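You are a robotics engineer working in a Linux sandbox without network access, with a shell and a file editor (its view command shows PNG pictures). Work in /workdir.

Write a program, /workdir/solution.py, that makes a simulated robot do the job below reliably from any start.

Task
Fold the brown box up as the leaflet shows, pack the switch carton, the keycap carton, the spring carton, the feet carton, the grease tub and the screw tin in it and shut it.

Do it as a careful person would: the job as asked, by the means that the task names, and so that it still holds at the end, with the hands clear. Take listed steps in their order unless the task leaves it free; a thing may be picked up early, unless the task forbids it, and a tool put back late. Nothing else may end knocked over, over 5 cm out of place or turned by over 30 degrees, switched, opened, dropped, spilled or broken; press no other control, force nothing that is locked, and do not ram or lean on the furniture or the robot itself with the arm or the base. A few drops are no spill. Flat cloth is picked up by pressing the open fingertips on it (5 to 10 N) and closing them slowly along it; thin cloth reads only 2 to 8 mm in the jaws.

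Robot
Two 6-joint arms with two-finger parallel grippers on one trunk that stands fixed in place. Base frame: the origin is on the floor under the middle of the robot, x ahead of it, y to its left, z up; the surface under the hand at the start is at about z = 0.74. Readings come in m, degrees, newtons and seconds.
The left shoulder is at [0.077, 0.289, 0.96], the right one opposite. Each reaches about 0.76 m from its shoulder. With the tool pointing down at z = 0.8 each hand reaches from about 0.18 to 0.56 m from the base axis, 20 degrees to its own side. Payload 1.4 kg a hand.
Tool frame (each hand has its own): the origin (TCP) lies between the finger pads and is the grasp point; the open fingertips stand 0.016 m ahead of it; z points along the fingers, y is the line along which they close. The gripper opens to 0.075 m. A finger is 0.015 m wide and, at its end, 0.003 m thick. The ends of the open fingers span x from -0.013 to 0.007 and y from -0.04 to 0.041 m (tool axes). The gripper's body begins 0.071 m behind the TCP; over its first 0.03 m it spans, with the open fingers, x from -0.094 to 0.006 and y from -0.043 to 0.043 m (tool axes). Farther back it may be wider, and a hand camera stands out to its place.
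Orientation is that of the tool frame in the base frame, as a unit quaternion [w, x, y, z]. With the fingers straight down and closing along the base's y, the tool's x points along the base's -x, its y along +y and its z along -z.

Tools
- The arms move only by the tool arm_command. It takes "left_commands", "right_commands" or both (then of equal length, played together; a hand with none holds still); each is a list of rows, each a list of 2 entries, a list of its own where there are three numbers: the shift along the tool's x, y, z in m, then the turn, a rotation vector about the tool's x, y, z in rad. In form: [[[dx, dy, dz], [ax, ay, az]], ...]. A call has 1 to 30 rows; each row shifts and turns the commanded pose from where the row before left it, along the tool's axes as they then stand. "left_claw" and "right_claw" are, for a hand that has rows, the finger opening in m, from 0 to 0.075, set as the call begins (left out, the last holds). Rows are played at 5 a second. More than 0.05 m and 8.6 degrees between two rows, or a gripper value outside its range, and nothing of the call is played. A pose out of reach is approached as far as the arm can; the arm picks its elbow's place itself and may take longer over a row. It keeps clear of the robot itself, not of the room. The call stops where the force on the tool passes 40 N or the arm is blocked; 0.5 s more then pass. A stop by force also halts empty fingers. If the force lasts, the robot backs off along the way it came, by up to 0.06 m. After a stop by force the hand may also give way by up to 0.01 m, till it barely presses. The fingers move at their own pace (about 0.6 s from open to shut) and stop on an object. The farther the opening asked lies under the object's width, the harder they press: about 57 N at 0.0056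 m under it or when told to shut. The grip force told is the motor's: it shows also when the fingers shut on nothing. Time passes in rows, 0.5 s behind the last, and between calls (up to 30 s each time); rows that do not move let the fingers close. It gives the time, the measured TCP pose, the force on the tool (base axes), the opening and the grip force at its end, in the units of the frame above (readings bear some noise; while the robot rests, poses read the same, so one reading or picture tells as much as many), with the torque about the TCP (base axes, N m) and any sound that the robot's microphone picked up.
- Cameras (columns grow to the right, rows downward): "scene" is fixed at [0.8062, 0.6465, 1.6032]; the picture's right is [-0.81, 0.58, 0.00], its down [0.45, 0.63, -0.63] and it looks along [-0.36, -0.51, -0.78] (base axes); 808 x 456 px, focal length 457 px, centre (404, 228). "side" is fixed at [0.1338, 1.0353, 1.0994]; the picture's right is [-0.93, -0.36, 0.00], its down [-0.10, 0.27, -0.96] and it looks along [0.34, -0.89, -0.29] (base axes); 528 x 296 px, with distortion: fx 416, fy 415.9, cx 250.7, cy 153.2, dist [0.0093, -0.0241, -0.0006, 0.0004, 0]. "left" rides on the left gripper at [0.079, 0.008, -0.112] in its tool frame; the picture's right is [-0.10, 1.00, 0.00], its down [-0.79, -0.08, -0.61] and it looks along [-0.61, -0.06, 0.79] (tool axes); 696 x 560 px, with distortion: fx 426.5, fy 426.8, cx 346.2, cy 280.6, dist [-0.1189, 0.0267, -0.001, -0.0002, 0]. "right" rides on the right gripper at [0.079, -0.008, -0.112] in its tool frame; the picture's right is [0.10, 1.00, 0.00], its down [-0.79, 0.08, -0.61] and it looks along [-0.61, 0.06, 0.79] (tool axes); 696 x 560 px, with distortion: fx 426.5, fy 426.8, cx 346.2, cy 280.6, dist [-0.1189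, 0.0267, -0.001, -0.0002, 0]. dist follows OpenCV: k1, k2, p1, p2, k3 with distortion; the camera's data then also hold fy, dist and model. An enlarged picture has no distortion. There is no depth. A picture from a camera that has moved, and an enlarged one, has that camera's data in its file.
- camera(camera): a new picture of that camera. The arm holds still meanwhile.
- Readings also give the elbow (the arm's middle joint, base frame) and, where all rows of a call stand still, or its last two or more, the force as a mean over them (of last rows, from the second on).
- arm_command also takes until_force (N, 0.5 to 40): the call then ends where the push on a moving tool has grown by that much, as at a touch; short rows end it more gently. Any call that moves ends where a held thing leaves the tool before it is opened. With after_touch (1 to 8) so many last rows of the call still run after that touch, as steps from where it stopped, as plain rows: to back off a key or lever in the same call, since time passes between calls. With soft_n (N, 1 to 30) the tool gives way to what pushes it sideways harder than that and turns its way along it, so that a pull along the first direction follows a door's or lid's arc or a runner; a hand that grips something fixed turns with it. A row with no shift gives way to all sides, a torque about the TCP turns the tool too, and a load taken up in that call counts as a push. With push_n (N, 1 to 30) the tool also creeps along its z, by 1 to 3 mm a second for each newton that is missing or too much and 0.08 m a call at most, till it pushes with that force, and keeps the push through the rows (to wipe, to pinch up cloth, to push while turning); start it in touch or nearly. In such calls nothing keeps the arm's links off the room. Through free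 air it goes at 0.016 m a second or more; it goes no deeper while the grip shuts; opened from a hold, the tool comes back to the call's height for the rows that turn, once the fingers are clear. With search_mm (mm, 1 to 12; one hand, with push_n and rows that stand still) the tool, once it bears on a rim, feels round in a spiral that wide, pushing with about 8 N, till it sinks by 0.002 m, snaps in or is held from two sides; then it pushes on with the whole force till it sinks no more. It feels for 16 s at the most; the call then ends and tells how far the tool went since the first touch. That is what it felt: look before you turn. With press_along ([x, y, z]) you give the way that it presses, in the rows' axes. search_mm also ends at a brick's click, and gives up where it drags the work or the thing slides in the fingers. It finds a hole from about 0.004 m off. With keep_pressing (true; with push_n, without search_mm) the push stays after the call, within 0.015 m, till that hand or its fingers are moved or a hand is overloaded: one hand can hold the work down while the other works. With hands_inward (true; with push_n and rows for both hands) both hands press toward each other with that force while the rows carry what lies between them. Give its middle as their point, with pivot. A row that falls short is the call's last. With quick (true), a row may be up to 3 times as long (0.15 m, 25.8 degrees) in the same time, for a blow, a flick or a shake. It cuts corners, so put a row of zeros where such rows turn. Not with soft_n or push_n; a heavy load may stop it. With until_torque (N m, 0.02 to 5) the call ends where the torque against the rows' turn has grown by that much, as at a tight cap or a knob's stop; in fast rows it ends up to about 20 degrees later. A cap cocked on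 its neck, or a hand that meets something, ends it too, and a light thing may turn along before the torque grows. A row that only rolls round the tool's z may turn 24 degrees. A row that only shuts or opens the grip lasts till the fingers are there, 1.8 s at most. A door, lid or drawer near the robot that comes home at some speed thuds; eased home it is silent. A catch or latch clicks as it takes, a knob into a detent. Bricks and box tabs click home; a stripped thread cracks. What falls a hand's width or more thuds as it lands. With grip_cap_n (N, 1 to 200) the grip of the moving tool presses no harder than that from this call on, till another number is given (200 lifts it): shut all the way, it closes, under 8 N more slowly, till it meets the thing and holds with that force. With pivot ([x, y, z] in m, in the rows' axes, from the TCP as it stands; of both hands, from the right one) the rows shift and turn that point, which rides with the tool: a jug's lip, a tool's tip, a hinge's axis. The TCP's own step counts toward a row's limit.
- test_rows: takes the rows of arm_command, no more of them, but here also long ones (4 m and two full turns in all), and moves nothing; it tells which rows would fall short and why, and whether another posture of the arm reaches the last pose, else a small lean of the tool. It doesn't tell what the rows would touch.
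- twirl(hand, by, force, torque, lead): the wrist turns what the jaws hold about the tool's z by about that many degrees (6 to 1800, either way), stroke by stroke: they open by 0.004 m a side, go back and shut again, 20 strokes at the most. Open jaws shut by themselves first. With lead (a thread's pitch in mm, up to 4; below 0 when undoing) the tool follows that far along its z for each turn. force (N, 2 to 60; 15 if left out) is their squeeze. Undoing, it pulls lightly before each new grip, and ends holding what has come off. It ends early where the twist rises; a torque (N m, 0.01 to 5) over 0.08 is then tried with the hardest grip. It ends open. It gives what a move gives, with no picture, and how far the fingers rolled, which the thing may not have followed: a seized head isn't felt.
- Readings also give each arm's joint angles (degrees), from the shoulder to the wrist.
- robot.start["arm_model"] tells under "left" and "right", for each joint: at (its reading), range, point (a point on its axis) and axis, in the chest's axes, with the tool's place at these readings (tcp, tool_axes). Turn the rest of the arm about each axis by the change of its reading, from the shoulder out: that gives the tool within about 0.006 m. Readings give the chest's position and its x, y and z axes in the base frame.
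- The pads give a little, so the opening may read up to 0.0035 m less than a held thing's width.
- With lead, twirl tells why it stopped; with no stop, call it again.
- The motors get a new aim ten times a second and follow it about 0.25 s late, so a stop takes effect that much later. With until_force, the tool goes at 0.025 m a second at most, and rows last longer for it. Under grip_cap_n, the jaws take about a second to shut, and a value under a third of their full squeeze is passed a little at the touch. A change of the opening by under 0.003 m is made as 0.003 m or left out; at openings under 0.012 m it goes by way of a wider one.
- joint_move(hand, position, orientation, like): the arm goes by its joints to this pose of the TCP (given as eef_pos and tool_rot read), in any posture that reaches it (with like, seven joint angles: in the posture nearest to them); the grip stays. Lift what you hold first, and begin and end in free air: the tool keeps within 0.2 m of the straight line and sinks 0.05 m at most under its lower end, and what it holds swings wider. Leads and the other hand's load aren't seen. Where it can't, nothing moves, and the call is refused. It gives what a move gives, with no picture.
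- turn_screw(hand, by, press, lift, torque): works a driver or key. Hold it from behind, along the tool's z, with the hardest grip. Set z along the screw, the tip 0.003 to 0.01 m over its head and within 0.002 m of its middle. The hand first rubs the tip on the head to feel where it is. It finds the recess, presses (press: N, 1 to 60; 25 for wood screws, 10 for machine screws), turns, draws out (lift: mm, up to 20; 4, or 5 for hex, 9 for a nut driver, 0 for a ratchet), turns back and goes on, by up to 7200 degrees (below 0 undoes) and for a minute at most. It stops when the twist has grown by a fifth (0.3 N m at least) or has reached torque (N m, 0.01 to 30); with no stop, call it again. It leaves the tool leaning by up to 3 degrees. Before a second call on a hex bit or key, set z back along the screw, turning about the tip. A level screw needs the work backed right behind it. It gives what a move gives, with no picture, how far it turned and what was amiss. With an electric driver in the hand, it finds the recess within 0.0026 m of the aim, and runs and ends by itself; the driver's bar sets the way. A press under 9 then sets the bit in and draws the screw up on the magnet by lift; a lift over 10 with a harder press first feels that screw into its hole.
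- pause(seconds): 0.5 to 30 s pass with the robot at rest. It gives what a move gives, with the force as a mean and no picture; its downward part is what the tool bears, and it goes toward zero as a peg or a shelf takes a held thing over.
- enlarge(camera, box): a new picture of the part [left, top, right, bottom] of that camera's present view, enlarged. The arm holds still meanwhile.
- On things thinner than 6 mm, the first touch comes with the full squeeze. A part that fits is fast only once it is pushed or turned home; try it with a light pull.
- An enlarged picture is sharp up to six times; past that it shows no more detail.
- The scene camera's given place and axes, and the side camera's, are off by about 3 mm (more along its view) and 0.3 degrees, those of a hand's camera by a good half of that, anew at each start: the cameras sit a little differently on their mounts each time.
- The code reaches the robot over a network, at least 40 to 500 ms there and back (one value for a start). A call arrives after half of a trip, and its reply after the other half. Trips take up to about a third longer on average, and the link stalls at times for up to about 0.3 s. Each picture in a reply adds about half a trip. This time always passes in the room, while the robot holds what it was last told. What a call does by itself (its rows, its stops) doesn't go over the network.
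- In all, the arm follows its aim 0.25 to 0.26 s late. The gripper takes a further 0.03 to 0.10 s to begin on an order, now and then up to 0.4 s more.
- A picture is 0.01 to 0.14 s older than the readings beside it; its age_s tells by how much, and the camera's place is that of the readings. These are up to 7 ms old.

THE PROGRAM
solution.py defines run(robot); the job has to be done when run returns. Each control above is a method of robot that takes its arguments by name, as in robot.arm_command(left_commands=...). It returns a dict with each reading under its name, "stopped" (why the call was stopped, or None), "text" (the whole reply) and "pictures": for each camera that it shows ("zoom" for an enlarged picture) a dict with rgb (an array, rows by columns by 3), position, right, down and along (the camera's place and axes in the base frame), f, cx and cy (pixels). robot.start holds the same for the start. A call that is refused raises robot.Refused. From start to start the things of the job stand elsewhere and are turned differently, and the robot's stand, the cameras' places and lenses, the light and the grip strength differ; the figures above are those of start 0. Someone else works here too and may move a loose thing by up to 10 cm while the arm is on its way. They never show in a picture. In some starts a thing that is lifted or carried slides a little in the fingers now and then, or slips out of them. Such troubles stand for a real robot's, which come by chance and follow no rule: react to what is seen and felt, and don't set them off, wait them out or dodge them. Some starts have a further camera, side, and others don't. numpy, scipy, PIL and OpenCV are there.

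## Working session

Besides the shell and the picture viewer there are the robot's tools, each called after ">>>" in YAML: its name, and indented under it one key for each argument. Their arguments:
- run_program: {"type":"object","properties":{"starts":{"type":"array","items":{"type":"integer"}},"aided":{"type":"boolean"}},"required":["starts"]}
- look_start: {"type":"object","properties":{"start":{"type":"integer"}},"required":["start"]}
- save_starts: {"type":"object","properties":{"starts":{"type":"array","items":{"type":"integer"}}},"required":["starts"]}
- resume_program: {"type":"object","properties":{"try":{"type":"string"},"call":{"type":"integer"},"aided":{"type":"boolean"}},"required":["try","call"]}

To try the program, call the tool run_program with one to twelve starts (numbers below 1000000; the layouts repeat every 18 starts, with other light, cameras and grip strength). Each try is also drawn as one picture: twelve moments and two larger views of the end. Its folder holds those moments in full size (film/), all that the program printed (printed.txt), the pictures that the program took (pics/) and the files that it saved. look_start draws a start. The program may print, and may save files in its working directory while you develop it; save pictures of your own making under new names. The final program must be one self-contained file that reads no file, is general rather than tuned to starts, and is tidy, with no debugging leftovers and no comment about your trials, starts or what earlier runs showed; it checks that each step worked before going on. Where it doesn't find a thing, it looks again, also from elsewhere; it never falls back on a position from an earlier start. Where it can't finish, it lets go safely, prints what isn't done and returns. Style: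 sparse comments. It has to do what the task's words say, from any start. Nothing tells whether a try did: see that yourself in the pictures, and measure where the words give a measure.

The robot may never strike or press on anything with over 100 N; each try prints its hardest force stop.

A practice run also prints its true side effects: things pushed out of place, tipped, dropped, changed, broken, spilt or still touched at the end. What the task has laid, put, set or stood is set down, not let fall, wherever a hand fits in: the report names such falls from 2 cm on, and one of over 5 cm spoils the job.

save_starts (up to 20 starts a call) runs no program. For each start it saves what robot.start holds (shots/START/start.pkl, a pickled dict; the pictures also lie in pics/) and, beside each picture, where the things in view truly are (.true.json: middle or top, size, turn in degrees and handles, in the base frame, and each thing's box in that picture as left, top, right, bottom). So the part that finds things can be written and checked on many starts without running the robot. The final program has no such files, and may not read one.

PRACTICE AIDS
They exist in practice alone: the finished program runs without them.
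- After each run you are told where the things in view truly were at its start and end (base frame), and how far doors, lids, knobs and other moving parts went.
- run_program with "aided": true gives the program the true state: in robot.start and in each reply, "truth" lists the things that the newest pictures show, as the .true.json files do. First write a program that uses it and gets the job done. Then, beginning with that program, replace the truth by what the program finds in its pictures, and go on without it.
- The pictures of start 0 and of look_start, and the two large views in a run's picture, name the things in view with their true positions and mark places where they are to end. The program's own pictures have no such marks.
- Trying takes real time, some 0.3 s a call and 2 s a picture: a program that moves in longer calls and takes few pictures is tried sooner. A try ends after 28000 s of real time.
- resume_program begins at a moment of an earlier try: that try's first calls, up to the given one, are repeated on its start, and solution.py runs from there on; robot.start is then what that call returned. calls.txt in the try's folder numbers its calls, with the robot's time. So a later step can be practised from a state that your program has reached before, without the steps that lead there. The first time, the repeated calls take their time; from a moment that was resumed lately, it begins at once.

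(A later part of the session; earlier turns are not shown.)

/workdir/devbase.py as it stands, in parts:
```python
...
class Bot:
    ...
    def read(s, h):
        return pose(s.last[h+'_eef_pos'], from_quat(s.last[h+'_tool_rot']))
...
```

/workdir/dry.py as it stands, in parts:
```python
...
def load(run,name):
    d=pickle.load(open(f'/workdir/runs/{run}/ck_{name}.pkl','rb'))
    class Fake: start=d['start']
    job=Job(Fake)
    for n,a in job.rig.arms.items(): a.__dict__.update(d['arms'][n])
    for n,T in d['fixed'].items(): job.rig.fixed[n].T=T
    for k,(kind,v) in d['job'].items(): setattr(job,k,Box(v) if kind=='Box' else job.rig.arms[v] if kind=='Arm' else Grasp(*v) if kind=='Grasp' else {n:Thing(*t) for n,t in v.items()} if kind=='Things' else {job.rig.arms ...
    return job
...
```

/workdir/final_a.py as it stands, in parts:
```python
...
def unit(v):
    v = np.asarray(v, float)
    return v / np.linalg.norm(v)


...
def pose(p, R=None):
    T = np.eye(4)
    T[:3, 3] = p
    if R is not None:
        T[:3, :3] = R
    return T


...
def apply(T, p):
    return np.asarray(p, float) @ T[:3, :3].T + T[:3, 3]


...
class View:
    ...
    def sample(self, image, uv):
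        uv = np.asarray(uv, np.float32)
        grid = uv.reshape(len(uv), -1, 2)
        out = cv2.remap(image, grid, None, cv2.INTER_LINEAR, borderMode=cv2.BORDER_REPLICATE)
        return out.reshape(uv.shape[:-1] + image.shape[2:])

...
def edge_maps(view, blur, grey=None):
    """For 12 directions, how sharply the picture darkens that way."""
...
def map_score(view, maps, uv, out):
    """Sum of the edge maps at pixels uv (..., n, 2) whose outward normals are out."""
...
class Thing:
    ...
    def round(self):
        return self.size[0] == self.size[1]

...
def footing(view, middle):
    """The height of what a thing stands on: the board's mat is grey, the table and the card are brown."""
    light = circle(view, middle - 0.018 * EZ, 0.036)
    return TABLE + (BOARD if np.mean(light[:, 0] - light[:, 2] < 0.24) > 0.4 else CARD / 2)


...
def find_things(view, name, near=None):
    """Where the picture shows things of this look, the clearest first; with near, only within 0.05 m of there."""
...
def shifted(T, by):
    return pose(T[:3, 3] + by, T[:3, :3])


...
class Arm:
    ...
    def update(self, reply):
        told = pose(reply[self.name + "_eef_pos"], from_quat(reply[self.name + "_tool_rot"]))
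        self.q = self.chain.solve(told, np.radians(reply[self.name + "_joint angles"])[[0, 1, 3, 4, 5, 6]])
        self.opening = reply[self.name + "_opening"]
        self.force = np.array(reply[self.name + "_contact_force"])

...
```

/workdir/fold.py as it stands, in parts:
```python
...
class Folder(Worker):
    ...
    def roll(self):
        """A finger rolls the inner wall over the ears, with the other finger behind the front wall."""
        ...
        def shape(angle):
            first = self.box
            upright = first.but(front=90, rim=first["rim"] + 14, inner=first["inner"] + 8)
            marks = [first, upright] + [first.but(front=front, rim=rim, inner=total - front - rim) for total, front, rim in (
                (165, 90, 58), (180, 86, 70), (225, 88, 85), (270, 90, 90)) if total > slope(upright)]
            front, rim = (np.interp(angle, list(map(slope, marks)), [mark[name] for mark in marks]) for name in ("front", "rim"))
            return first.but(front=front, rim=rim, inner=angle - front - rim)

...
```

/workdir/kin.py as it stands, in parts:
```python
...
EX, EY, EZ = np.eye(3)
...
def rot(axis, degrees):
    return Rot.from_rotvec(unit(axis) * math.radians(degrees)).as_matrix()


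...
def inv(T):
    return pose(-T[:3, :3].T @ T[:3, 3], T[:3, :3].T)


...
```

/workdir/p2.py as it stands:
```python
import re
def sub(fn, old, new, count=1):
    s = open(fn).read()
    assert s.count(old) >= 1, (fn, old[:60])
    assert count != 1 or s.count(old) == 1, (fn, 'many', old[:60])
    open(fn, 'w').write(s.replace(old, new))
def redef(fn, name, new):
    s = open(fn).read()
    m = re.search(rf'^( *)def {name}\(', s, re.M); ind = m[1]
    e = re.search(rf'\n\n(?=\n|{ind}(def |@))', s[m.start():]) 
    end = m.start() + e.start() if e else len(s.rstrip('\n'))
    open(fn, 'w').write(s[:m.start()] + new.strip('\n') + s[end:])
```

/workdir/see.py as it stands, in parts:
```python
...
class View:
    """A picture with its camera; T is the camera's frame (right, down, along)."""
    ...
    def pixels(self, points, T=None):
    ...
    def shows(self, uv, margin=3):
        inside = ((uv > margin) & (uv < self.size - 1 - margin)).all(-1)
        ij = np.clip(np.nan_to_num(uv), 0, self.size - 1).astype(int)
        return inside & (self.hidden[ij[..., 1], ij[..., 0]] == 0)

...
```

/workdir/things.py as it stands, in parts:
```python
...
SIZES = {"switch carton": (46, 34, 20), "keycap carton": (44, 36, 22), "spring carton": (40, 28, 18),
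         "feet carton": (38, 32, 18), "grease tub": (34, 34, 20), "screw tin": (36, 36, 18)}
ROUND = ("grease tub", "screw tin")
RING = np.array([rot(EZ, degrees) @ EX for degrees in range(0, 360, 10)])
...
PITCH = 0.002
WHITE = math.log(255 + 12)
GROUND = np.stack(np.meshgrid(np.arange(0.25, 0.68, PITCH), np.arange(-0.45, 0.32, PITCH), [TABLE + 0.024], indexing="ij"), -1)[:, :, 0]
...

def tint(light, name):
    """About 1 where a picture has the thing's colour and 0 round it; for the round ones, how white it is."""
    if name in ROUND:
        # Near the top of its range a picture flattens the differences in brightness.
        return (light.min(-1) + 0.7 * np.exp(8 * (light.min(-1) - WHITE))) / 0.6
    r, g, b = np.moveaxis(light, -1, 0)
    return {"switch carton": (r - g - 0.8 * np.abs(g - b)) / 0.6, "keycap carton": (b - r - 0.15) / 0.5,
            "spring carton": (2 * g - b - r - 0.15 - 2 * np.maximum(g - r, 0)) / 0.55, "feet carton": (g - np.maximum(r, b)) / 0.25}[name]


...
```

```bash
cd /workdir && cp fold_v4.py fold.py && for d in runs/102_*; do echo $d $(grep "^want\|^T \|^no \|^skip" $d/log.txt | cut -c1-60 | tr '\n' ';'); grep "^END" $d/log.txt | sed -E "s/'size[^]]*\], //g; s/'//g" | cut -c1-330; done; python3 - <<'E'
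import glob,pickle,cv2,numpy as np
ims=[]
for d in sorted(glob.glob('/workdir/runs/102_*')):
    fs=sorted(glob.glob(d+'/drop*.pkl'),key=lambda f:int(f.split('drop')[-1][:-4]))
    if not fs: continue
    x=pickle.load(open(fs[-1],'rb')); im=cv2.imdecode(x['rgb'],1)[...,::-1]
    im=cv2.resize(im,None,fx=0.62,fy=0.62,interpolation=cv2.INTER_AREA).copy(); cv2.putText(im,d[-8:],(3,14),0,0.5,(0,255,255)); ims.append(im)
h=min(i.shape[0] for i in ims);w=min(i.shape[1] for i in ims); ims=[i[:h,:w] for i in ims]
while len(ims)%3: ims.append(ims[0]*0)
cv2.imwrite('/workdir/tmp.png',np.vstack([np.hstack(ims[i:i+3]) for i in range(0,len(ims),3)]))
E
```

```text
runs/102_start300 want screw tin 90 mat;want grease tub 90 card;skip ((400, -130, 950), 0, 0);skip ((380, 110, 940), 15, 50);
END [(grease tub, {centre: [0.463, 0.172, 0.76], yaw: -9.0, tilt: 87, foot_top_z: [0.74, 0.78]}), (screw tin, {centre: [0.577, -0.195, 0.761], yaw: 174.0, tilt: 180, foot_top_z: [0.752, 0.77]})]
runs/102_start301 want screw tin 125 mat;T no hand gets at drop;want grease tub 90 card;skip ((380, 110, 940), 15, 50);
END [(grease tub, {centre: [0.412, 0.229, 0.753], yaw: -102.0, tilt: 0, foot_top_z: [0.743, 0.763]}), (screw tin, {centre: [0.551, -0.161, 0.761], yaw: -82.0, tilt: 0, foot_top_z: [0.752, 0.77]})]
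runs/102_start302 T the screw tin was missed;want grease tub 125 table;T no hand gets at drop;skip ((380, 110, 940), 15, 50);
END [(grease tub, {centre: [0.45, -0.099, 0.762], yaw: -78.0, tilt: 0, foot_top_z: [0.752, 0.772]}), (screw tin, {centre: [0.513, -0.155, 0.761], yaw: -81.0, tilt: 0, foot_top_z: [0.752, 0.77]})]
runs/102_start303 want screw tin 90 table;want grease tub 90 mat;skip ((380, 110, 940), 15, 50);
END [(grease tub, {centre: [0.441, -0.09, 0.769], yaw: 19.0, tilt: 87, foot_top_z: [0.744, 0.793]}), (screw tin, {centre: [0.371, 0.02, 0.752], yaw: 50.0, tilt: 170, foot_top_z: [0.739, 0.765]})]
runs/102_start304 want screw tin 90 card;want grease tub 90 table;skip ((380, 110, 940), 15, 50);
END [(grease tub, {centre: [0.651, 0.089, 0.757], yaw: -160.0, tilt: 87, foot_top_z: [0.732, 0.781]}), (screw tin, {centre: [0.422, 0.23, 0.752], yaw: -106.0, tilt: 0, foot_top_z: [0.743, 0.761]})]
runs/102_start305 want screw tin 125 mat;T no hand gets at drop;want grease tub 90 card;skip ((380, 110, 940), 15, 50);
END [(grease tub, {centre: [0.434, 0.176, 0.753], yaw: 76.0, tilt: 0, foot_top_z: [0.743, 0.763]}), (screw tin, {centre: [0.575, -0.165, 0.761], yaw: -87.0, tilt: 0, foot_top_z: [0.752, 0.77]})]
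runs/102_start306 want screw tin 125 mat;T no hand gets at drop;skip ((400, -130, 950), 0, 0);skip ((380, 110, 940), 15, 50);
END [(grease tub, {centre: [0.541, -0.136, 0.762], yaw: -88.0, tilt: 0, foot_top_z: [0.752, 0.772]}), (screw tin, {centre: [0.565, -0.174, 0.761], yaw: -89.0, tilt: 0, foot_top_z: [0.752, 0.77]})]
runs/102_start307 want screw tin 125 table;T no hand gets at drop;want grease tub 90 card;skip ((380, 110, 940), 15, 50);
END [(grease tub, {centre: [0.413, 0.088, 0.76], yaw: -175.0, tilt: 87, foot_top_z: [0.738, 0.782]}), (screw tin, {centre: [0.547, -0.189, 0.761], yaw: -96.0, tilt: 0, foot_top_z: [0.752, 0.77]})]
runs/102_start309 want screw tin 125 card;T no hand gets at drop;T a move was stopped: stopped in row 6 (right hand): the hel;skip ((380, 110, 940), 15, 50);
END [(grease tub, {centre: [0.45, -0.093, 0.762], yaw: -80.0, tilt: 0, foot_top_z: [0.752, 0.772]}), (screw tin, {centre: [0.546, -0.176, 0.761], yaw: -92.0, tilt: 0, foot_top_z: [0.752, 0.77]})]
runs/102_start44 want screw tin 125 card;T no hand gets at drop;want grease tub 125 table;T no hand gets at drop;skip ((380, 110, 940), 15, 50);
END [(grease tub, {centre: [0.484, -0.079, 0.762], yaw: -88.0, tilt: 0, foot_top_z: [0.752, 0.772]}), (screw tin, {centre: [0.585, -0.155, 0.761], yaw: -86.0, tilt: 0, foot_top_z: [0.752, 0.77]})]
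```

View /workdir/tmp.png

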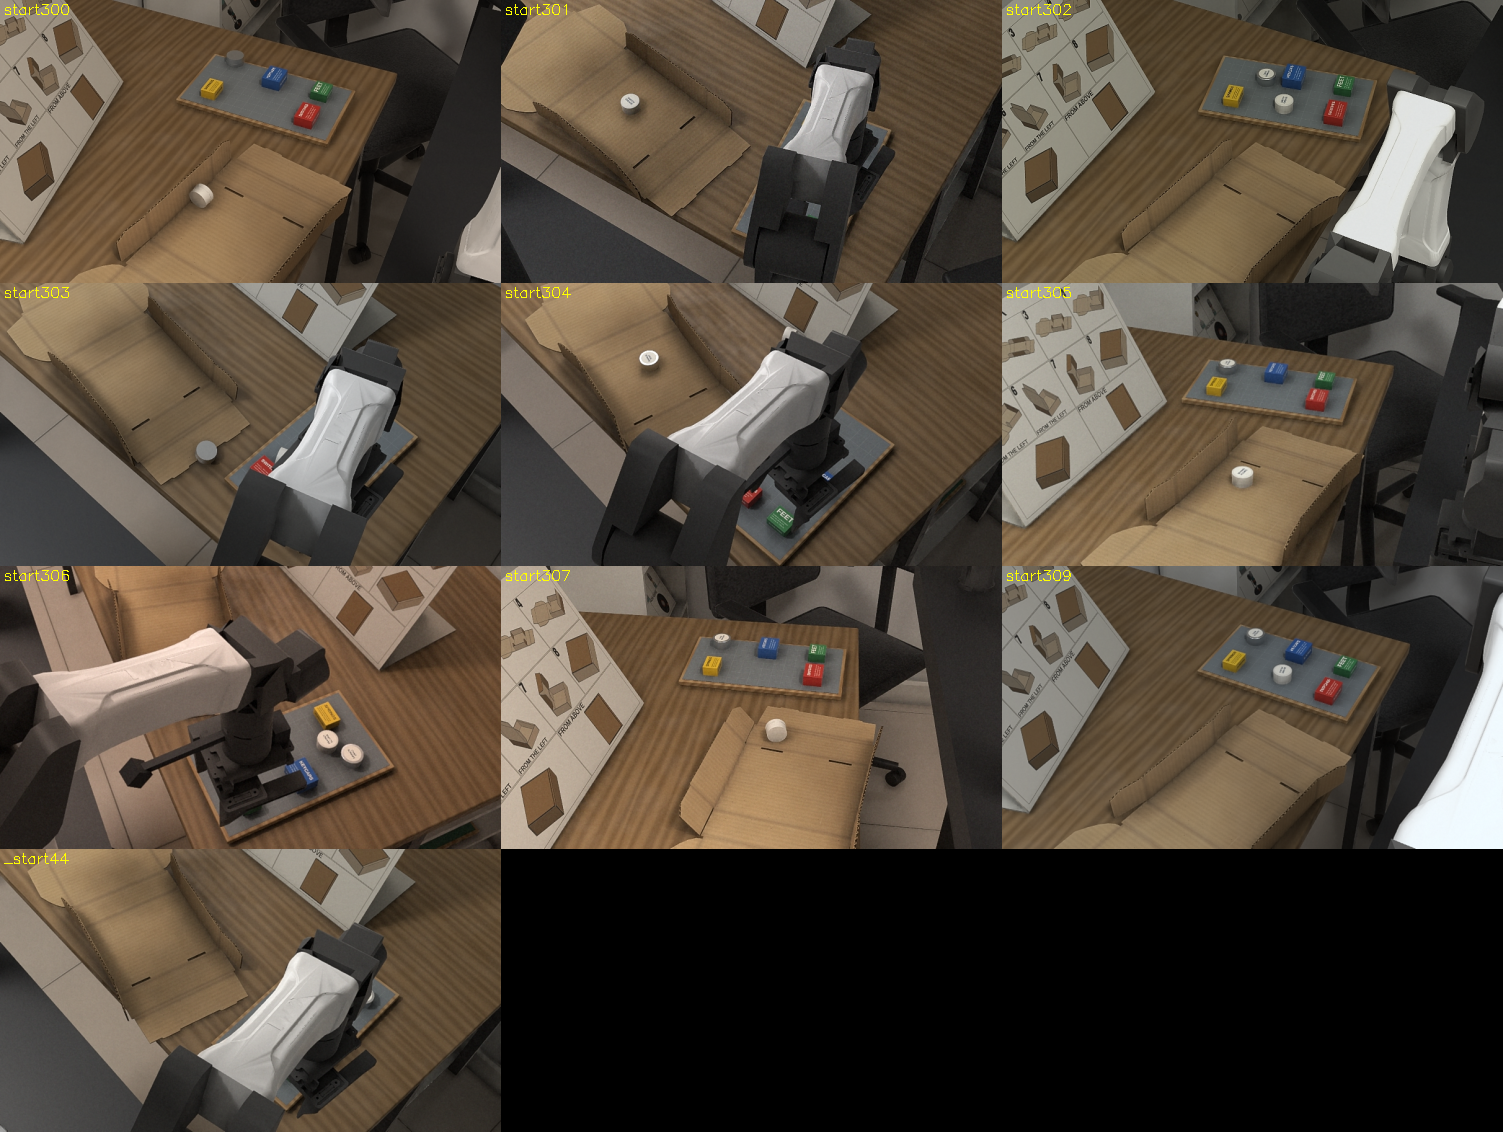

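```bash
cd /workdir && sed -n '/^class View/,/^def edge_points/p' see.py | head -90; grep -n "^def edge_maps" -A32 see.py; cat > dv.py <<'E'
import glob,pickle,cv2,numpy as np,os
src=''.join(open('/workdir/'+f).read() for f in ('kin.py','see.py','things.py'))
def log(*a): pass
exec(src)
def load(f):
    x=pickle.load(open(f,'rb')); rgb=cv2.imdecode(x['rgb'],1)
    T=x['T']; p=dict(rgb=rgb,position=T[:3,3],right=T[:3,0],down=T[:3,1],along=T[:3,2],f=x['f'][0],fy=x['f'][1],cx=x['centre'][0],cy=x['centre'][1],dist=x['dist'])
    v=View(p,T); v.f,v.centre,v.dist=x['f'],x['centre'],x['dist']; v.hidden=cv2.imdecode(x['hidden'],0)
    return v,x
def files(s): return sorted(glob.glob(f'/workdir/runs/{s}/drop*.pkl'),key=lambda f:int(f.split('drop')[-1][:-4]))
if __name__=='__main__':
    rows=[]
    for s,name in [(300,'screw tin'),(303,'screw tin'),(300,'grease tub'),(303,'grease tub'),(304,'grease tub'),(307,'grease tub')]:
        row=[]; c=None
        for f in files(f'102_start{s}'):
            v,x=load(f)
            if name in x['truth']: c=np.array(x['truth'][name]['centre'])
        for f in files(f'102_start{s}'):
            v,x=load(f); uv=v.pixels(c-x['offset']); r=int(0.045*v.f[0]/np.linalg.norm(c-v.T[:3,3]))
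            im=np.zeros((180,180,3),np.uint8)
            if v.shows(uv[None])[0]:
                im=cv2.resize(cv2.getRectSubPix(v.rgb,(2*r,2*r),tuple(map(float,uv))),(180,180),interpolation=cv2.INTER_CUBIC)[...,::-1]
            row.append(im)
        rows.append(np.hstack((row+[row[0]*0]*5)[:5]))
    cv2.imwrite('/workdir/tmp.png',np.vstack(rows))
E
python3 dv.py
```

```text
class View:
    """A picture with its camera; T is the camera's frame (right, down, along)."""

    def __init__(self, picture, T=None):
        self.rgb = picture["rgb"]
        axes = np.column_stack([picture[k] for k in ("right", "down", "along")])
        self.told = pose(picture["position"], Rot.from_matrix(axes).as_matrix())
        self.T = self.told if T is None else T
        self.f = np.array([picture["f"], picture.get("fy", picture["f"])])
        self.centre = np.array([picture["cx"], picture["cy"]]) - 0.5
        self.dist = picture.get("dist")
        self.size = np.array(self.rgb.shape[1::-1])
        self.light = cv2.GaussianBlur(np.log(self.rgb.astype(np.float32) + 12), (0, 0), 0.7)
        self.hidden = np.zeros(self.rgb.shape[:2], np.uint8)

    def pixels(self, points, T=None):
        T = self.T if T is None else T
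        d = (np.asarray(points, float) - T[:3, 3]) @ T[:3, :3]
        z = np.maximum(d[..., 2], 1e-3)
        x, y = d[..., 0] / z, d[..., 1] / z
        if self.dist is not None:
            k1, k2, p1, p2, k3 = self.dist
            r2 = np.minimum(x * x + y * y, 2.0)
            s = 1 + r2 * (k1 + r2 * (k2 + r2 * k3))
            x, y = x * s + 2 * p1 * x * y + p2 * (r2 + 2 * x * x), y * s + p1 * (r2 + 2 * y * y) + 2 * p2 * x * y
        return np.stack([x, y], -1) * self.f + self.centre

    def sample(self, image, uv):
        uv = np.asarray(uv, np.float32)
        grid = uv.reshape(len(uv), -1, 2)
        out = cv2.remap(image, grid, None, cv2.INTER_LINEAR, borderMode=cv2.BORDER_REPLICATE)
        return out.reshape(uv.shape[:-1] + image.shape[2:])

    def shows(self, uv, margin=3):
        inside = ((uv > margin) & (uv < self.size - 1 - margin)).all(-1)
        ij = np.clip(np.nan_to_num(uv), 0, self.size - 1).astype(int)
        return inside & (self.hidden[ij[..., 1], ij[..., 0]] == 0)

    def hide(self, solids):
        for corners in solids:
            depth = (corners - self.T[:3, 3]) @ self.T[:3, 2]
            if depth.min() > 0.015:
                uv = np.clip(self.pixels(corners), -3000, 3000).astype(np.int32)
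                cv2.fillConvexPoly(self.hidden, cv2.convexHull(uv), 1)


def block(x, y, z):
    return np.array([(a, b, c) for a in x for b in y for c in z], float)


def hand_solids(opening, grow=0.0):
    """Convex parts of a hand, in its tool frame."""
    g, half = grow, opening / 2
    parts = [block((-0.094 - g, 0.008 + g), (-0.048 - g, 0.048 + g), (-0.1, -0.069 + 2 * g)),
             block((-0.076 - g, -0.012 + g), (-0.032 - g, 0.032 + g), (-0.21, -0.1))]
    for s in (-1, 1):
        tip, waist, root = (block((x - g, 0.007 + g), (s * (half - g), s * (half + thick + g)), (z,)) for x, thick, z in (
            (-0.009, 0.003, 0.016 + g), (-0.032, 0.008, -0.012), (-0.072, 0.026, -0.052)))
        heel = block((-0.094 - g, 0.007 + g), (s * (half - g), s * (half + 0.03 + g)), (-0.05, -0.075))
        parts += [np.r_[tip, waist], np.r_[waist, root], heel]
    return parts


# ---------------------------------------------------------------- fitting the box to pictures

def edge_points(box):
400:def edge_maps(view, blur, grey=None):
401-    """For 12 directions, how sharply the picture darkens that way."""
402-    grey = view.light.mean(2) if grey is None else grey
403-    gx, gy = (cv2.Sobel(grey, cv2.CV_32F, *d) / 4 for d in ((1, 0), (0, 1)))
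404-    size = np.hypot(gx, gy) + 1e-6
405-    strong = np.clip((size - 0.03) / 0.12, 0, 1) * (view.hidden == 0)
406-    maps = []
407-    for a in np.radians(np.arange(0, 360, 30)):
408-        m = strong * np.clip(-(gx * math.cos(a) + gy * math.sin(a)) / size, 0, 1) ** 6
409-        k = 2 * int(blur) + 1
410-        maps.append(cv2.GaussianBlur(cv2.dilate(m.astype(np.float32), np.ones((k, k))), (0, 0), 0.5 + blur / 2))
411-    return np.array(maps)
412-
413-
414-def map_score(view, maps, uv, out):
415-    """Sum of the edge maps at pixels uv (..., n, 2) whose outward normals are out."""
416-    way = np.round(np.arctan2(out[..., 1], out[..., 0]) / math.radians(30)).astype(int) % 12
417-    ij = np.round(uv).astype(int)
418-    inside = ((ij >= 0) & (ij < view.size)).all(-1)
419-    ij = np.clip(ij, 0, view.size - 1)
420-    return (maps[way, ij[..., 1], ij[..., 0]] * inside).sum(-1)
421-
422-
423-def seek_camera(view, box, pixels=60, degrees=6):
424-    """Turns the camera to where the box's edges best meet the picture's."""
425-    index, _, _, out = seen_edges(view, box, view.T)
426-    if len(index) < 10:
427-        return
428-    points = edge_points(box)[0][index]
429-    maps = edge_maps(view, 3)
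430-    step = 4 / view.f[0]
431-    pans = np.arange(-(pixels // 4), pixels // 4 + 1) * step
432-    best = (-1, None)
```

View /workdir/tmp.png

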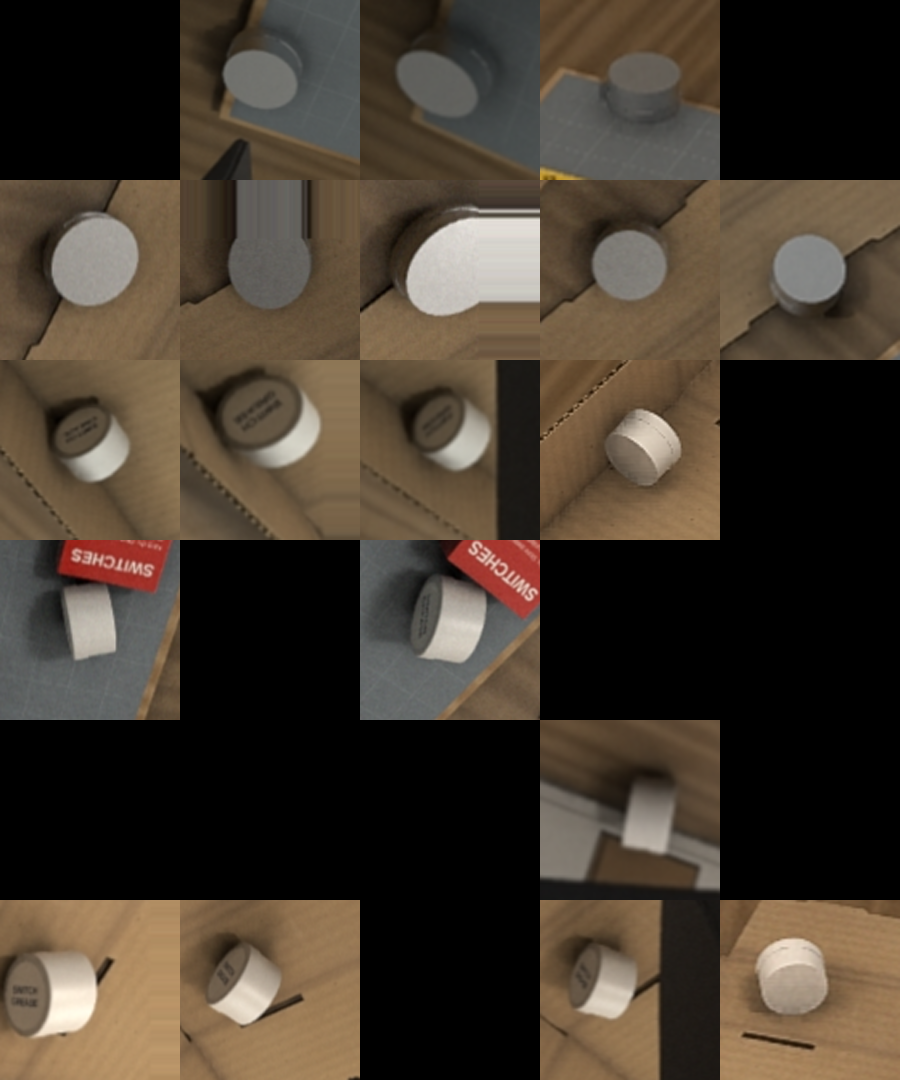

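```bash
cd /workdir && sed -n 104,108p dev.py | cut -c1-420; ls runs/100_start54 | grep -v "^look\|^ck" | tr '\n' ' ' | cut -c1-600; echo; cat > fallen.py <<'E'


def drum_scores(view, maps, thing, shifts):
    """How well the rims and flanks of a round thing show, whichever way it lies, for each shift of it."""
    eye, (radius, half) = apply(inv(thing.T), view.T[:3, 3]), thing.size[1:] / 2
    face, across, facing = np.sign(eye[2]) * half * EZ, radius * unit(np.cross(EZ, eye)), RING[RING @ eye > radius]
    flanks = [s * across + u * face for s in (-1, 1) for u in np.linspace(-0.8, 0.8, 6)]
    points = apply(thing.T, np.r_[radius * RING + face, radius * facing - face, flanks])
    along = np.r_[np.cross(EZ, RING), np.cross(EZ, facing), [EZ] * len(flanks)] @ thing.T[:3, :3].T
    tangent = view.pixels(points + 0.001 * along) - view.pixels(points)
    normal, uv = np.c_[-tangent[:, 1], tangent[:, 0]], view.pixels(points + shifts[:, None])
    n = len(RING)
    return (map_score(view, maps, uv[:, :n], normal[:n]) + 0.6 * map_score(view, maps, uv[:, n:], normal[n:])) / (n + 0.6 * (len(points) - n))


def pale_patches(view):
    uv = view.pixels(GROUND)
    shown, light = view.shows(uv), view.sample(view.light, uv)
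    def against(v):
        filled = np.where(shown, v, np.median(v[shown]) if shown.any() else 0)
        return v - cv2.medianBlur((24 * (filled + 1)).astype(np.uint8), 35) / 24 + 1
    brown = light[..., 0] - light[..., 2]
    colour = np.maximum(against(light.min(-1)) / 0.5, np.abs(against(brown)) / 0.2) * (np.ptp(light, axis=-1) < 0.42)
    mask = cv2.morphologyEx(((colour > 0.5) & shown).astype(np.uint8), cv2.MORPH_OPEN, np.ones((4, 4)))
    _, _, stats, middles = cv2.connectedComponentsWithStats(mask)
    area = stats[:, 4] * (1000 * PITCH) ** 2
    return [GROUND[0, 0] + PITCH * np.r_[middles[i][::-1], 0] for i in np.argsort(-area)
            if i and 130 < area[i] < 3600 and stats[i, 2:4].max() * PITCH < 0.1][:10]


def find_fallen(view, name, near=None):
    middles = [m for m in pale_patches(view) if near is None or np.linalg.norm((m - near)[:2]) < 0.05]
    if not middles:
        return []
    blur = 0.001 * view.f[0] / np.linalg.norm(middles[0] - view.T[:3, 3])
    maps = np.maximum(edge_maps(view, blur), edge_maps(view, blur, 1.3 * (view.light[..., 0] - view.light[..., 2])))
    maps = np.maximum(maps, np.roll(maps, 6, 0))
    shifts = np.array([(a, b, 0) for a in np.arange(-0.021, 0.022, 0.0015) for b in np.arange(-0.021, 0.022, 0.0015)])
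    radius, half = np.array(SIZES[name][1:]) / 2000
    found = []
    for middle in middles:
        foot, best = footing(view, middle), Thing(name, pose(middle))
        for tilt, yaws, weight in ((0, [0], 1), (90, range(0, 180, 10), 1), (35, range(0, 360, 15), 0.9), (62, range(0, 360, 15), 0.9)):
            for yaw in yaws:
                R = rot(EZ, yaw) @ rot(EY, tilt)
                thing = Thing(name, pose([*middle[:2], foot - radius * R[2, 0] + half * R[2, 2]], R))
                scores = weight * drum_scores(view, maps, thing, shifts)
                if scores.max() > best.score:
                    best = Thing(name, shifted(thing.T, shifts[scores.argmax()]), None, scores.max())
        found.append(best)
    return sorted(found, key=lambda thing: -thing.score)
E
cat > t85.py <<'E'
from dv import *
import time,sys
exec(open('fallen.py').read())
for s in sys.argv[1:]:
    fs=files(f'102_start{s}'); tr={}
    for f in fs: tr.update(load(f)[1]['truth'])
    for f in fs:
        v,x=load(f); t0=time.time(); out=[]
        for t in find_fallen(v,'screw tin'):
            d={n:np.linalg.norm((t.middle+x['offset']-tr[n]['centre'])[:2]) for n in SIZES if n in tr}
            n=min(d,key=d.get); tilt=math.degrees(math.acos(t.T[2,2]))
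            out.append(f"{t.score:.2f} t{tilt:.0f} "+(f"{n[:3]}{tr[n].get('tilt',0)} e{1000*d[n]:.0f}" if d[n]<0.025 else f"X{(t.middle[:2]*100).round().astype(int)}"))
        old=[f"{n[:3]} {t.score:.2f} {(t.middle[:2]*100).round().astype(int)}" for n in ROUND[:1] for t in find_things(v,n)]
        vis=[n[:3]+str(tr[n].get('tilt',0)) for n in ROUND if n in tr and v.shows(v.pixels(np.array(tr[n]['centre'])-x['offset'])[None],25)[0]]
        print(s,f[-7:-4],f'{time.time()-t0:.0f}s',vis,'|'.join(out[:4]),'OLD',old)
E
export OMP_NUM_THREADS=1; python3 t85.py 300 303 304 307 > o1.txt & python3 t85.py 301 305 306 44 > o2.txt; wait; cat o1.txt o2.txt | sed "s/'//g" | cut -c1-190
```

```text
    v = view
    pickle.dump(dict(views=[dict(rgb=cv2.imencode('.jpg', v.rgb, [1, 95])[1], T=v.T, f=v.f, centre=v.centre, dist=v.dist, hidden=cv2.imencode('.png', v.hidden)[1])], box=dict(job.box), name=name, truth=getattr(job.rig, 'truth', None)), open(f'things{job.rig.calls}.pkl', 'wb'))

Job.first, Job.last, STRICT = 0, 99, False
def fine(job, label):
calls.txt film film.png log.txt pics printed.txt sheet0.png sheet1.png sheet2.png shot0.jpg shot1.jpg shot10.jpg shot11.jpg shot12.jpg shot13.jpg shot14.jpg shot15.jpg shot16.jpg shot17.jpg shot18.jpg shot19.jpg shot2.jpg shot20.jpg shot21.jpg shot22.jpg shot23.jpg shot24.jpg shot25.jpg shot26.jpg shot27.jpg shot28.jpg shot3.jpg shot4.jpg shot5.jpg shot6.jpg shot7.jpg shot8.jpg shot9.jpg solution.py things612.pkl things614.pkl things634.pkl things636.pkl things655.pkl things657.pkl things678.pkl things680.pkl things700.pkl things702.pkl things722.pkl things724.pkl things726.pkl things745.pkl 
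Traceback (most recent call last):
  File "/workdir/t85.py", line 9, in <module>
    for t in find_fallen(v,'screw tin'):
             ~~~~~~~~~~~^^^^^^^^^^^^^^^
  File "<string>", line 49, in find_fallen
NameError: name 'shifted' is not defined. Did you mean: 'shifts'?
Traceback (most recent call last):
  File "/workdir/t85.py", line 9, in <module>
    for t in find_fallen(v,'screw tin'):
             ~~~~~~~~~~~^^^^^^^^^^^^^^^
  File "<string>", line 49, in find_fallen
NameError: name 'shifted' is not defined. Did you mean: 'shifts'?
```

```bash
cd /workdir && sed -i "s/('kin.py','see.py','things.py')/('kin.py','see.py','things.py','act.py')/" dv.py; export OMP_NUM_THREADS=1; python3 t85.py 300 303 304 307 > o1.txt & python3 t85.py 301 305 306 44 > o2.txt; wait; cat o1.txt o2.txt | sed "s/'//g" | cut -c1-190
```

```text
300 271 3s [gre87] 0.82 t90 gre87 e5|0.81 t90 X[60 -5]|0.66 t0 spr0 e7|0.63 t90 X[47 -6] OLD [gre 0.90 [48 18]]
300 273 5s [scr180] 0.84 t90 X[ 48 -20]|0.83 t90 gre87 e22|0.81 t0 scr180 e12|0.71 t90 X[ 50 -20] OLD [gre 1.23 [ 58 -20], gre 0.96 [47 18]]
300 275 4s [gre87, scr180] 0.59 t0 scr180 e9|0.57 t90 X[27 28]|0.52 t90 gre87 e15|0.45 t90 X[ 29 -11] OLD [gre 1.06 [ 58 -19]]
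300 277 5s [gre87, scr180] 0.60 t0 scr180 e6|0.54 t35 gre87 e7|0.51 t35 X[ 53 -17]|0.49 t35 X[ 44 -17] OLD []
303 255 5s [gre87, scr170] 0.91 t0 scr170 e6|0.80 t90 swi0 e3|0.80 t90 gre87 e8|0.78 t90 spr0 e12 OLD []
303 257 5s [] 0.75 t90 X[60 -7]|0.66 t90 X[67 -2]|0.66 t0 scr170 e3|0.63 t35 X[65 23] OLD [gre 1.17 [36  2]]
303 259 5s [gre87] 0.75 t90 gre87 e7|0.73 t90 spr0 e4|0.72 t90 X[ 49 -21]|0.69 t90 spr0 e5 OLD [gre 0.98 [36  1], gre 0.90 [43 -9]]
303 261 5s [scr170] 0.91 t0 scr170 e6|0.65 t35 X[63  4]|0.63 t62 gre87 e15|0.61 t90 X[ 49 -22] OLD [gre 0.92 [36  1]]
303 263 3s [scr170] 0.72 t0 scr170 e4|0.63 t90 X[ 66 -32]|0.60 t90 X[ 45 -31]|0.39 t62 X[37 -5] OLD []
304 238 5s [] 0.79 t62 spr0 e10|0.71 t90 swi0 e10|0.65 t62 X[ 38 -31]|0.59 t90 X[ 65 -44] OLD []
304 240 3s [] 0.58 t90 X[67  1]|0.51 t35 X[63 17]|0.48 t35 X[65 30]|0.47 t90 X[48 -6] OLD []
304 242 4s [] 0.72 t90 spr0 e7|0.62 t90 X[ 47 -21]|0.62 t90 X[ 47 -21]|0.60 t90 X[ 56 -19] OLD []
304 244 4s [gre87] 0.56 t35 X[63  4]|0.55 t90 gre87 e11|0.53 t90 X[28 -9]|0.46 t62 X[ 49 -20] OLD []
304 246 4s [scr0] 0.67 t0 scr0 e12|0.54 t90 X[ 45 -32]|0.44 t90 X[ 58 -19]|0.40 t62 X[66 16] OLD [gre 1.04 [41 23]]
307 376 4s [gre87, scr0] 0.80 t0 scr0 e11|0.78 t62 spr0 e14|0.77 t90 gre87 e18|0.70 t0 X[ 35 -11] OLD [gre 1.25 [ 54 -19]]
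307 378 4s [gre87] 0.78 t90 gre87 e14|0.72 t62 spr0 e8|0.64 t90 X[66  2]|0.61 t35 X[63 17] OLD [gre 0.95 [41  8]]
307 380 4s [scr0] 0.79 t0 scr0 e13|0.76 t90 spr0 e9|0.71 t90 X[ 47 -21]|0.70 t90 X[ 46 -21] OLD [gre 1.25 [ 54 -20]]
307 382 4s [gre87, scr0] 0.66 t0 scr0 e9|0.55 t90 X[27 30]|0.54 t90 gre87 e15|0.51 t90 X[ 28 -11] OLD [gre 1.07 [ 53 -19]]
307 384 4s [gre87, scr0] 0.57 t0 scr0 e13|0.56 t62 gre87 e14|0.54 t35 X[ 41 -29]|0.43 t35 X[ 39 -20] OLD [gre 0.98 [ 54 -19]]
301 242 5s [scr0] 0.79 t0 scr0 e6|0.76 t62 spr0 e13|0.72 t90 scr0 e9|0.63 t90 X[ 45 -34] OLD [gre 1.25 [ 54 -17]]
301 244 2s [] 0.46 t62 X[67  0]|0.45 t35 X[67 21]|0.38 t90 X[47 -6]|0.30 t90 X[25 10] OLD []
301 246 5s [scr0] 0.80 t0 scr0 e5|0.65 t62 spr0 e12|0.65 t90 scr0 e8|0.60 t90 X[ 49 -23] OLD [gre 1.13 [ 54 -17]]
301 248 5s [scr0] 0.70 t90 scr0 e8|0.62 t90 X[42 -5]|0.54 t90 X[ 28 -10]|0.53 t35 X[64  7] OLD [gre 1.13 [ 55 -16]]
301 250 2s [gre0] 0.71 t0 gre0 e5|0.51 t90 X[ 37 -35]|0.46 t62 X[68 11]|0.45 t62 X[65  2] OLD [gre 1.05 [41 23]]
305 262 5s [scr0] 0.80 t0 scr0 e5|0.77 t62 spr0 e13|0.77 t90 scr0 e5|0.66 t62 X[ 38 -31] OLD [gre 1.26 [ 56 -16]]
305 264 5s [gre0] 0.76 t0 gre0 e5|0.57 t90 X[47 -5]|0.57 t90 X[64 -1]|0.53 t62 X[67 28] OLD [gre 1.26 [42 18]]
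305 266 5s [scr0] 0.79 t0 scr0 e5|0.73 t90 key0 e20|0.68 t90 X[ 57 -19]|0.67 t90 spr0 e8 OLD [gre 1.26 [ 56 -16]]
305 268 4s [scr0] 0.63 t0 scr0 e5|0.52 t90 X[26 22]|0.50 t90 X[26 16]|0.48 t90 X[27 -8] OLD [gre 1.12 [ 56 -16]]
305 270 3s [gre0, scr0] 0.94 t0 gre0 e9|0.77 t0 scr0 e1|0.74 t90 X[ 63 -32]|0.71 t90 X[ 55 -33] OLD [gre 1.26 [42 18], gre 1.24 [ 56 -16], gre 0.88 [ 37 -16]]
306 243 4s [gre0] 0.74 t62 spr0 e9|0.64 t35 X[63 20]|0.63 t90 X[44 -5]|0.62 t35 X[62 28] OLD [gre 0.92 [ 54 -12]]
306 245 4s [gre0, scr0] 0.83 t0 scr0 e13|0.80 t0 gre0 e16|0.72 t90 spr0 e25|0.70 t90 scr0 e21 OLD [gre 1.24 [ 56 -16], gre 1.20 [ 53 -12]]
306 247 4s [scr0] 0.59 t0 scr0 e11|0.58 t90 X[25 29]|0.49 t90 X[28 -9]|0.44 t90 scr0 e12 OLD [gre 1.07 [ 55 -16], gre 0.77 [ 53 -12]]
306 249 4s [gre0, scr0] 0.71 t0 scr0 e18|0.63 t0 gre0 e19|0.59 t62 X[ 60 -18]|0.55 t62 X[ 60 -10] OLD [gre 1.10 [ 54 -12], gre 1.04 [ 56 -16]]
44 307 4s [gre0, scr0] 0.84 t0 gre0 e2|0.83 t0 scr0 e7|0.78 t90 swi0 e4|0.76 t90 spr0 e7 OLD [gre 1.26 [ 58 -14], gre 1.24 [48 -7]]
44 309 4s [gre0] 0.81 t0 gre0 e8|0.74 t35 spr0 e9|0.69 t90 X[67 -2]|0.67 t35 X[65 28] OLD [gre 1.08 [49 -7]]
44 311 4s [gre0, scr0] 0.65 t90 scr0 e8|0.54 t90 spr0 e13|0.53 t62 X[40 -5]|0.52 t90 X[ 47 -19] OLD [gre 1.13 [ 58 -15], gre 1.02 [48 -7]]
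44 313 4s [scr0] 0.54 t35 X[63  4]|0.48 t90 X[25  5]|0.47 t90 X[28 -8]|0.44 t62 X[ 54 -17] OLD [gre 0.81 [ 58 -14]]
44 315 2s [] 0.65 t90 X[ 47 -31]|0.43 t62 X[28  0]|0.38 t62 X[69  8]|0.37 t62 X[67 20] OLD []
```

```bash
cd /workdir && python3 - <<'E'
from p2 import *
sub('things.py','''def tint(light, name):
    """About 1 where a picture has the thing's colour and 0 round it; for the round ones, how white it is."""
    if name in ROUND:
        # Near the top of its range a picture flattens the differences in brightness.
        return (light.min(-1) + 0.7 * np.exp(8 * (light.min(-1) - WHITE))) / 0.6
    r, g, b = np.moveaxis(light, -1, 0)
''','''def tint(light, name, dull=False):
    """About 1 where a picture has the thing's colour and 0 round it; for the round ones, how white it is or, with dull, how grey."""
    r, g, b = np.moveaxis(light, -1, 0)
    if dull:
        return 1 + (0.3 * np.minimum(light.min(-1), WHITE) - np.abs(r - b - 0.12) - np.abs(r + b - 2 * g)) / 0.3 - 3.5
    if name in ROUND:
        # Near the top of its range a picture flattens the differences in brightness.
        return (light.min(-1) + 0.7 * np.exp(8 * (light.min(-1) - WHITE))) / 0.6
''')
E
cat > t86.py <<'E'
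from dv import *
import json
from PIL import Image
def own(n):
    f=glob.glob(f'/workdir/runs/101_start300/pics/{n}_*.png')[0]; j=json.load(open(f[:-3]+'json')); j['rgb']=np.array(Image.open(f).convert('RGB'))
    return View(j)
rows=[]
cases=[(own(n),np.array([0.45,0.056,0.762])) for n in (911,913,915,917,921,923)]
for s in (300,303):
    tr={}
    for f in files(f'102_start{s}'): tr.update(load(f)[1]['truth'])
    for f in files(f'102_start{s}'):
        v,x=load(f); c=np.array(tr['screw tin']['centre'])-x['offset']
        if v.shows(v.pixels(c)[None],10)[0]: cases.append((v,c))
if __name__=='__main__':
    ims=[]
    for v,c in cases:
        uv=v.pixels(c); r=int(0.05*v.f[0]/np.linalg.norm(c-v.T[:3,3]))
        crop=lambda im: cv2.resize(cv2.getRectSubPix(im,(2*r,2*r),tuple(map(float,uv))),(130,130))
        t=crop(tint(v.light,'screw tin',True).astype(np.float32)); L=crop(v.light[...,0]-v.light[...,2])
        g=lambda a: np.repeat(np.clip(a,0,255).astype(np.uint8)[...,None],3,2)
        ims.append(np.vstack([crop(v.rgb)[...,::-1],g(100+90*(t-np.median(t))),g(100+200*L)]))
    cv2.imwrite('tmp.png',np.hstack(ims))
E
python3 t86.py
```

```text
(no output)
```

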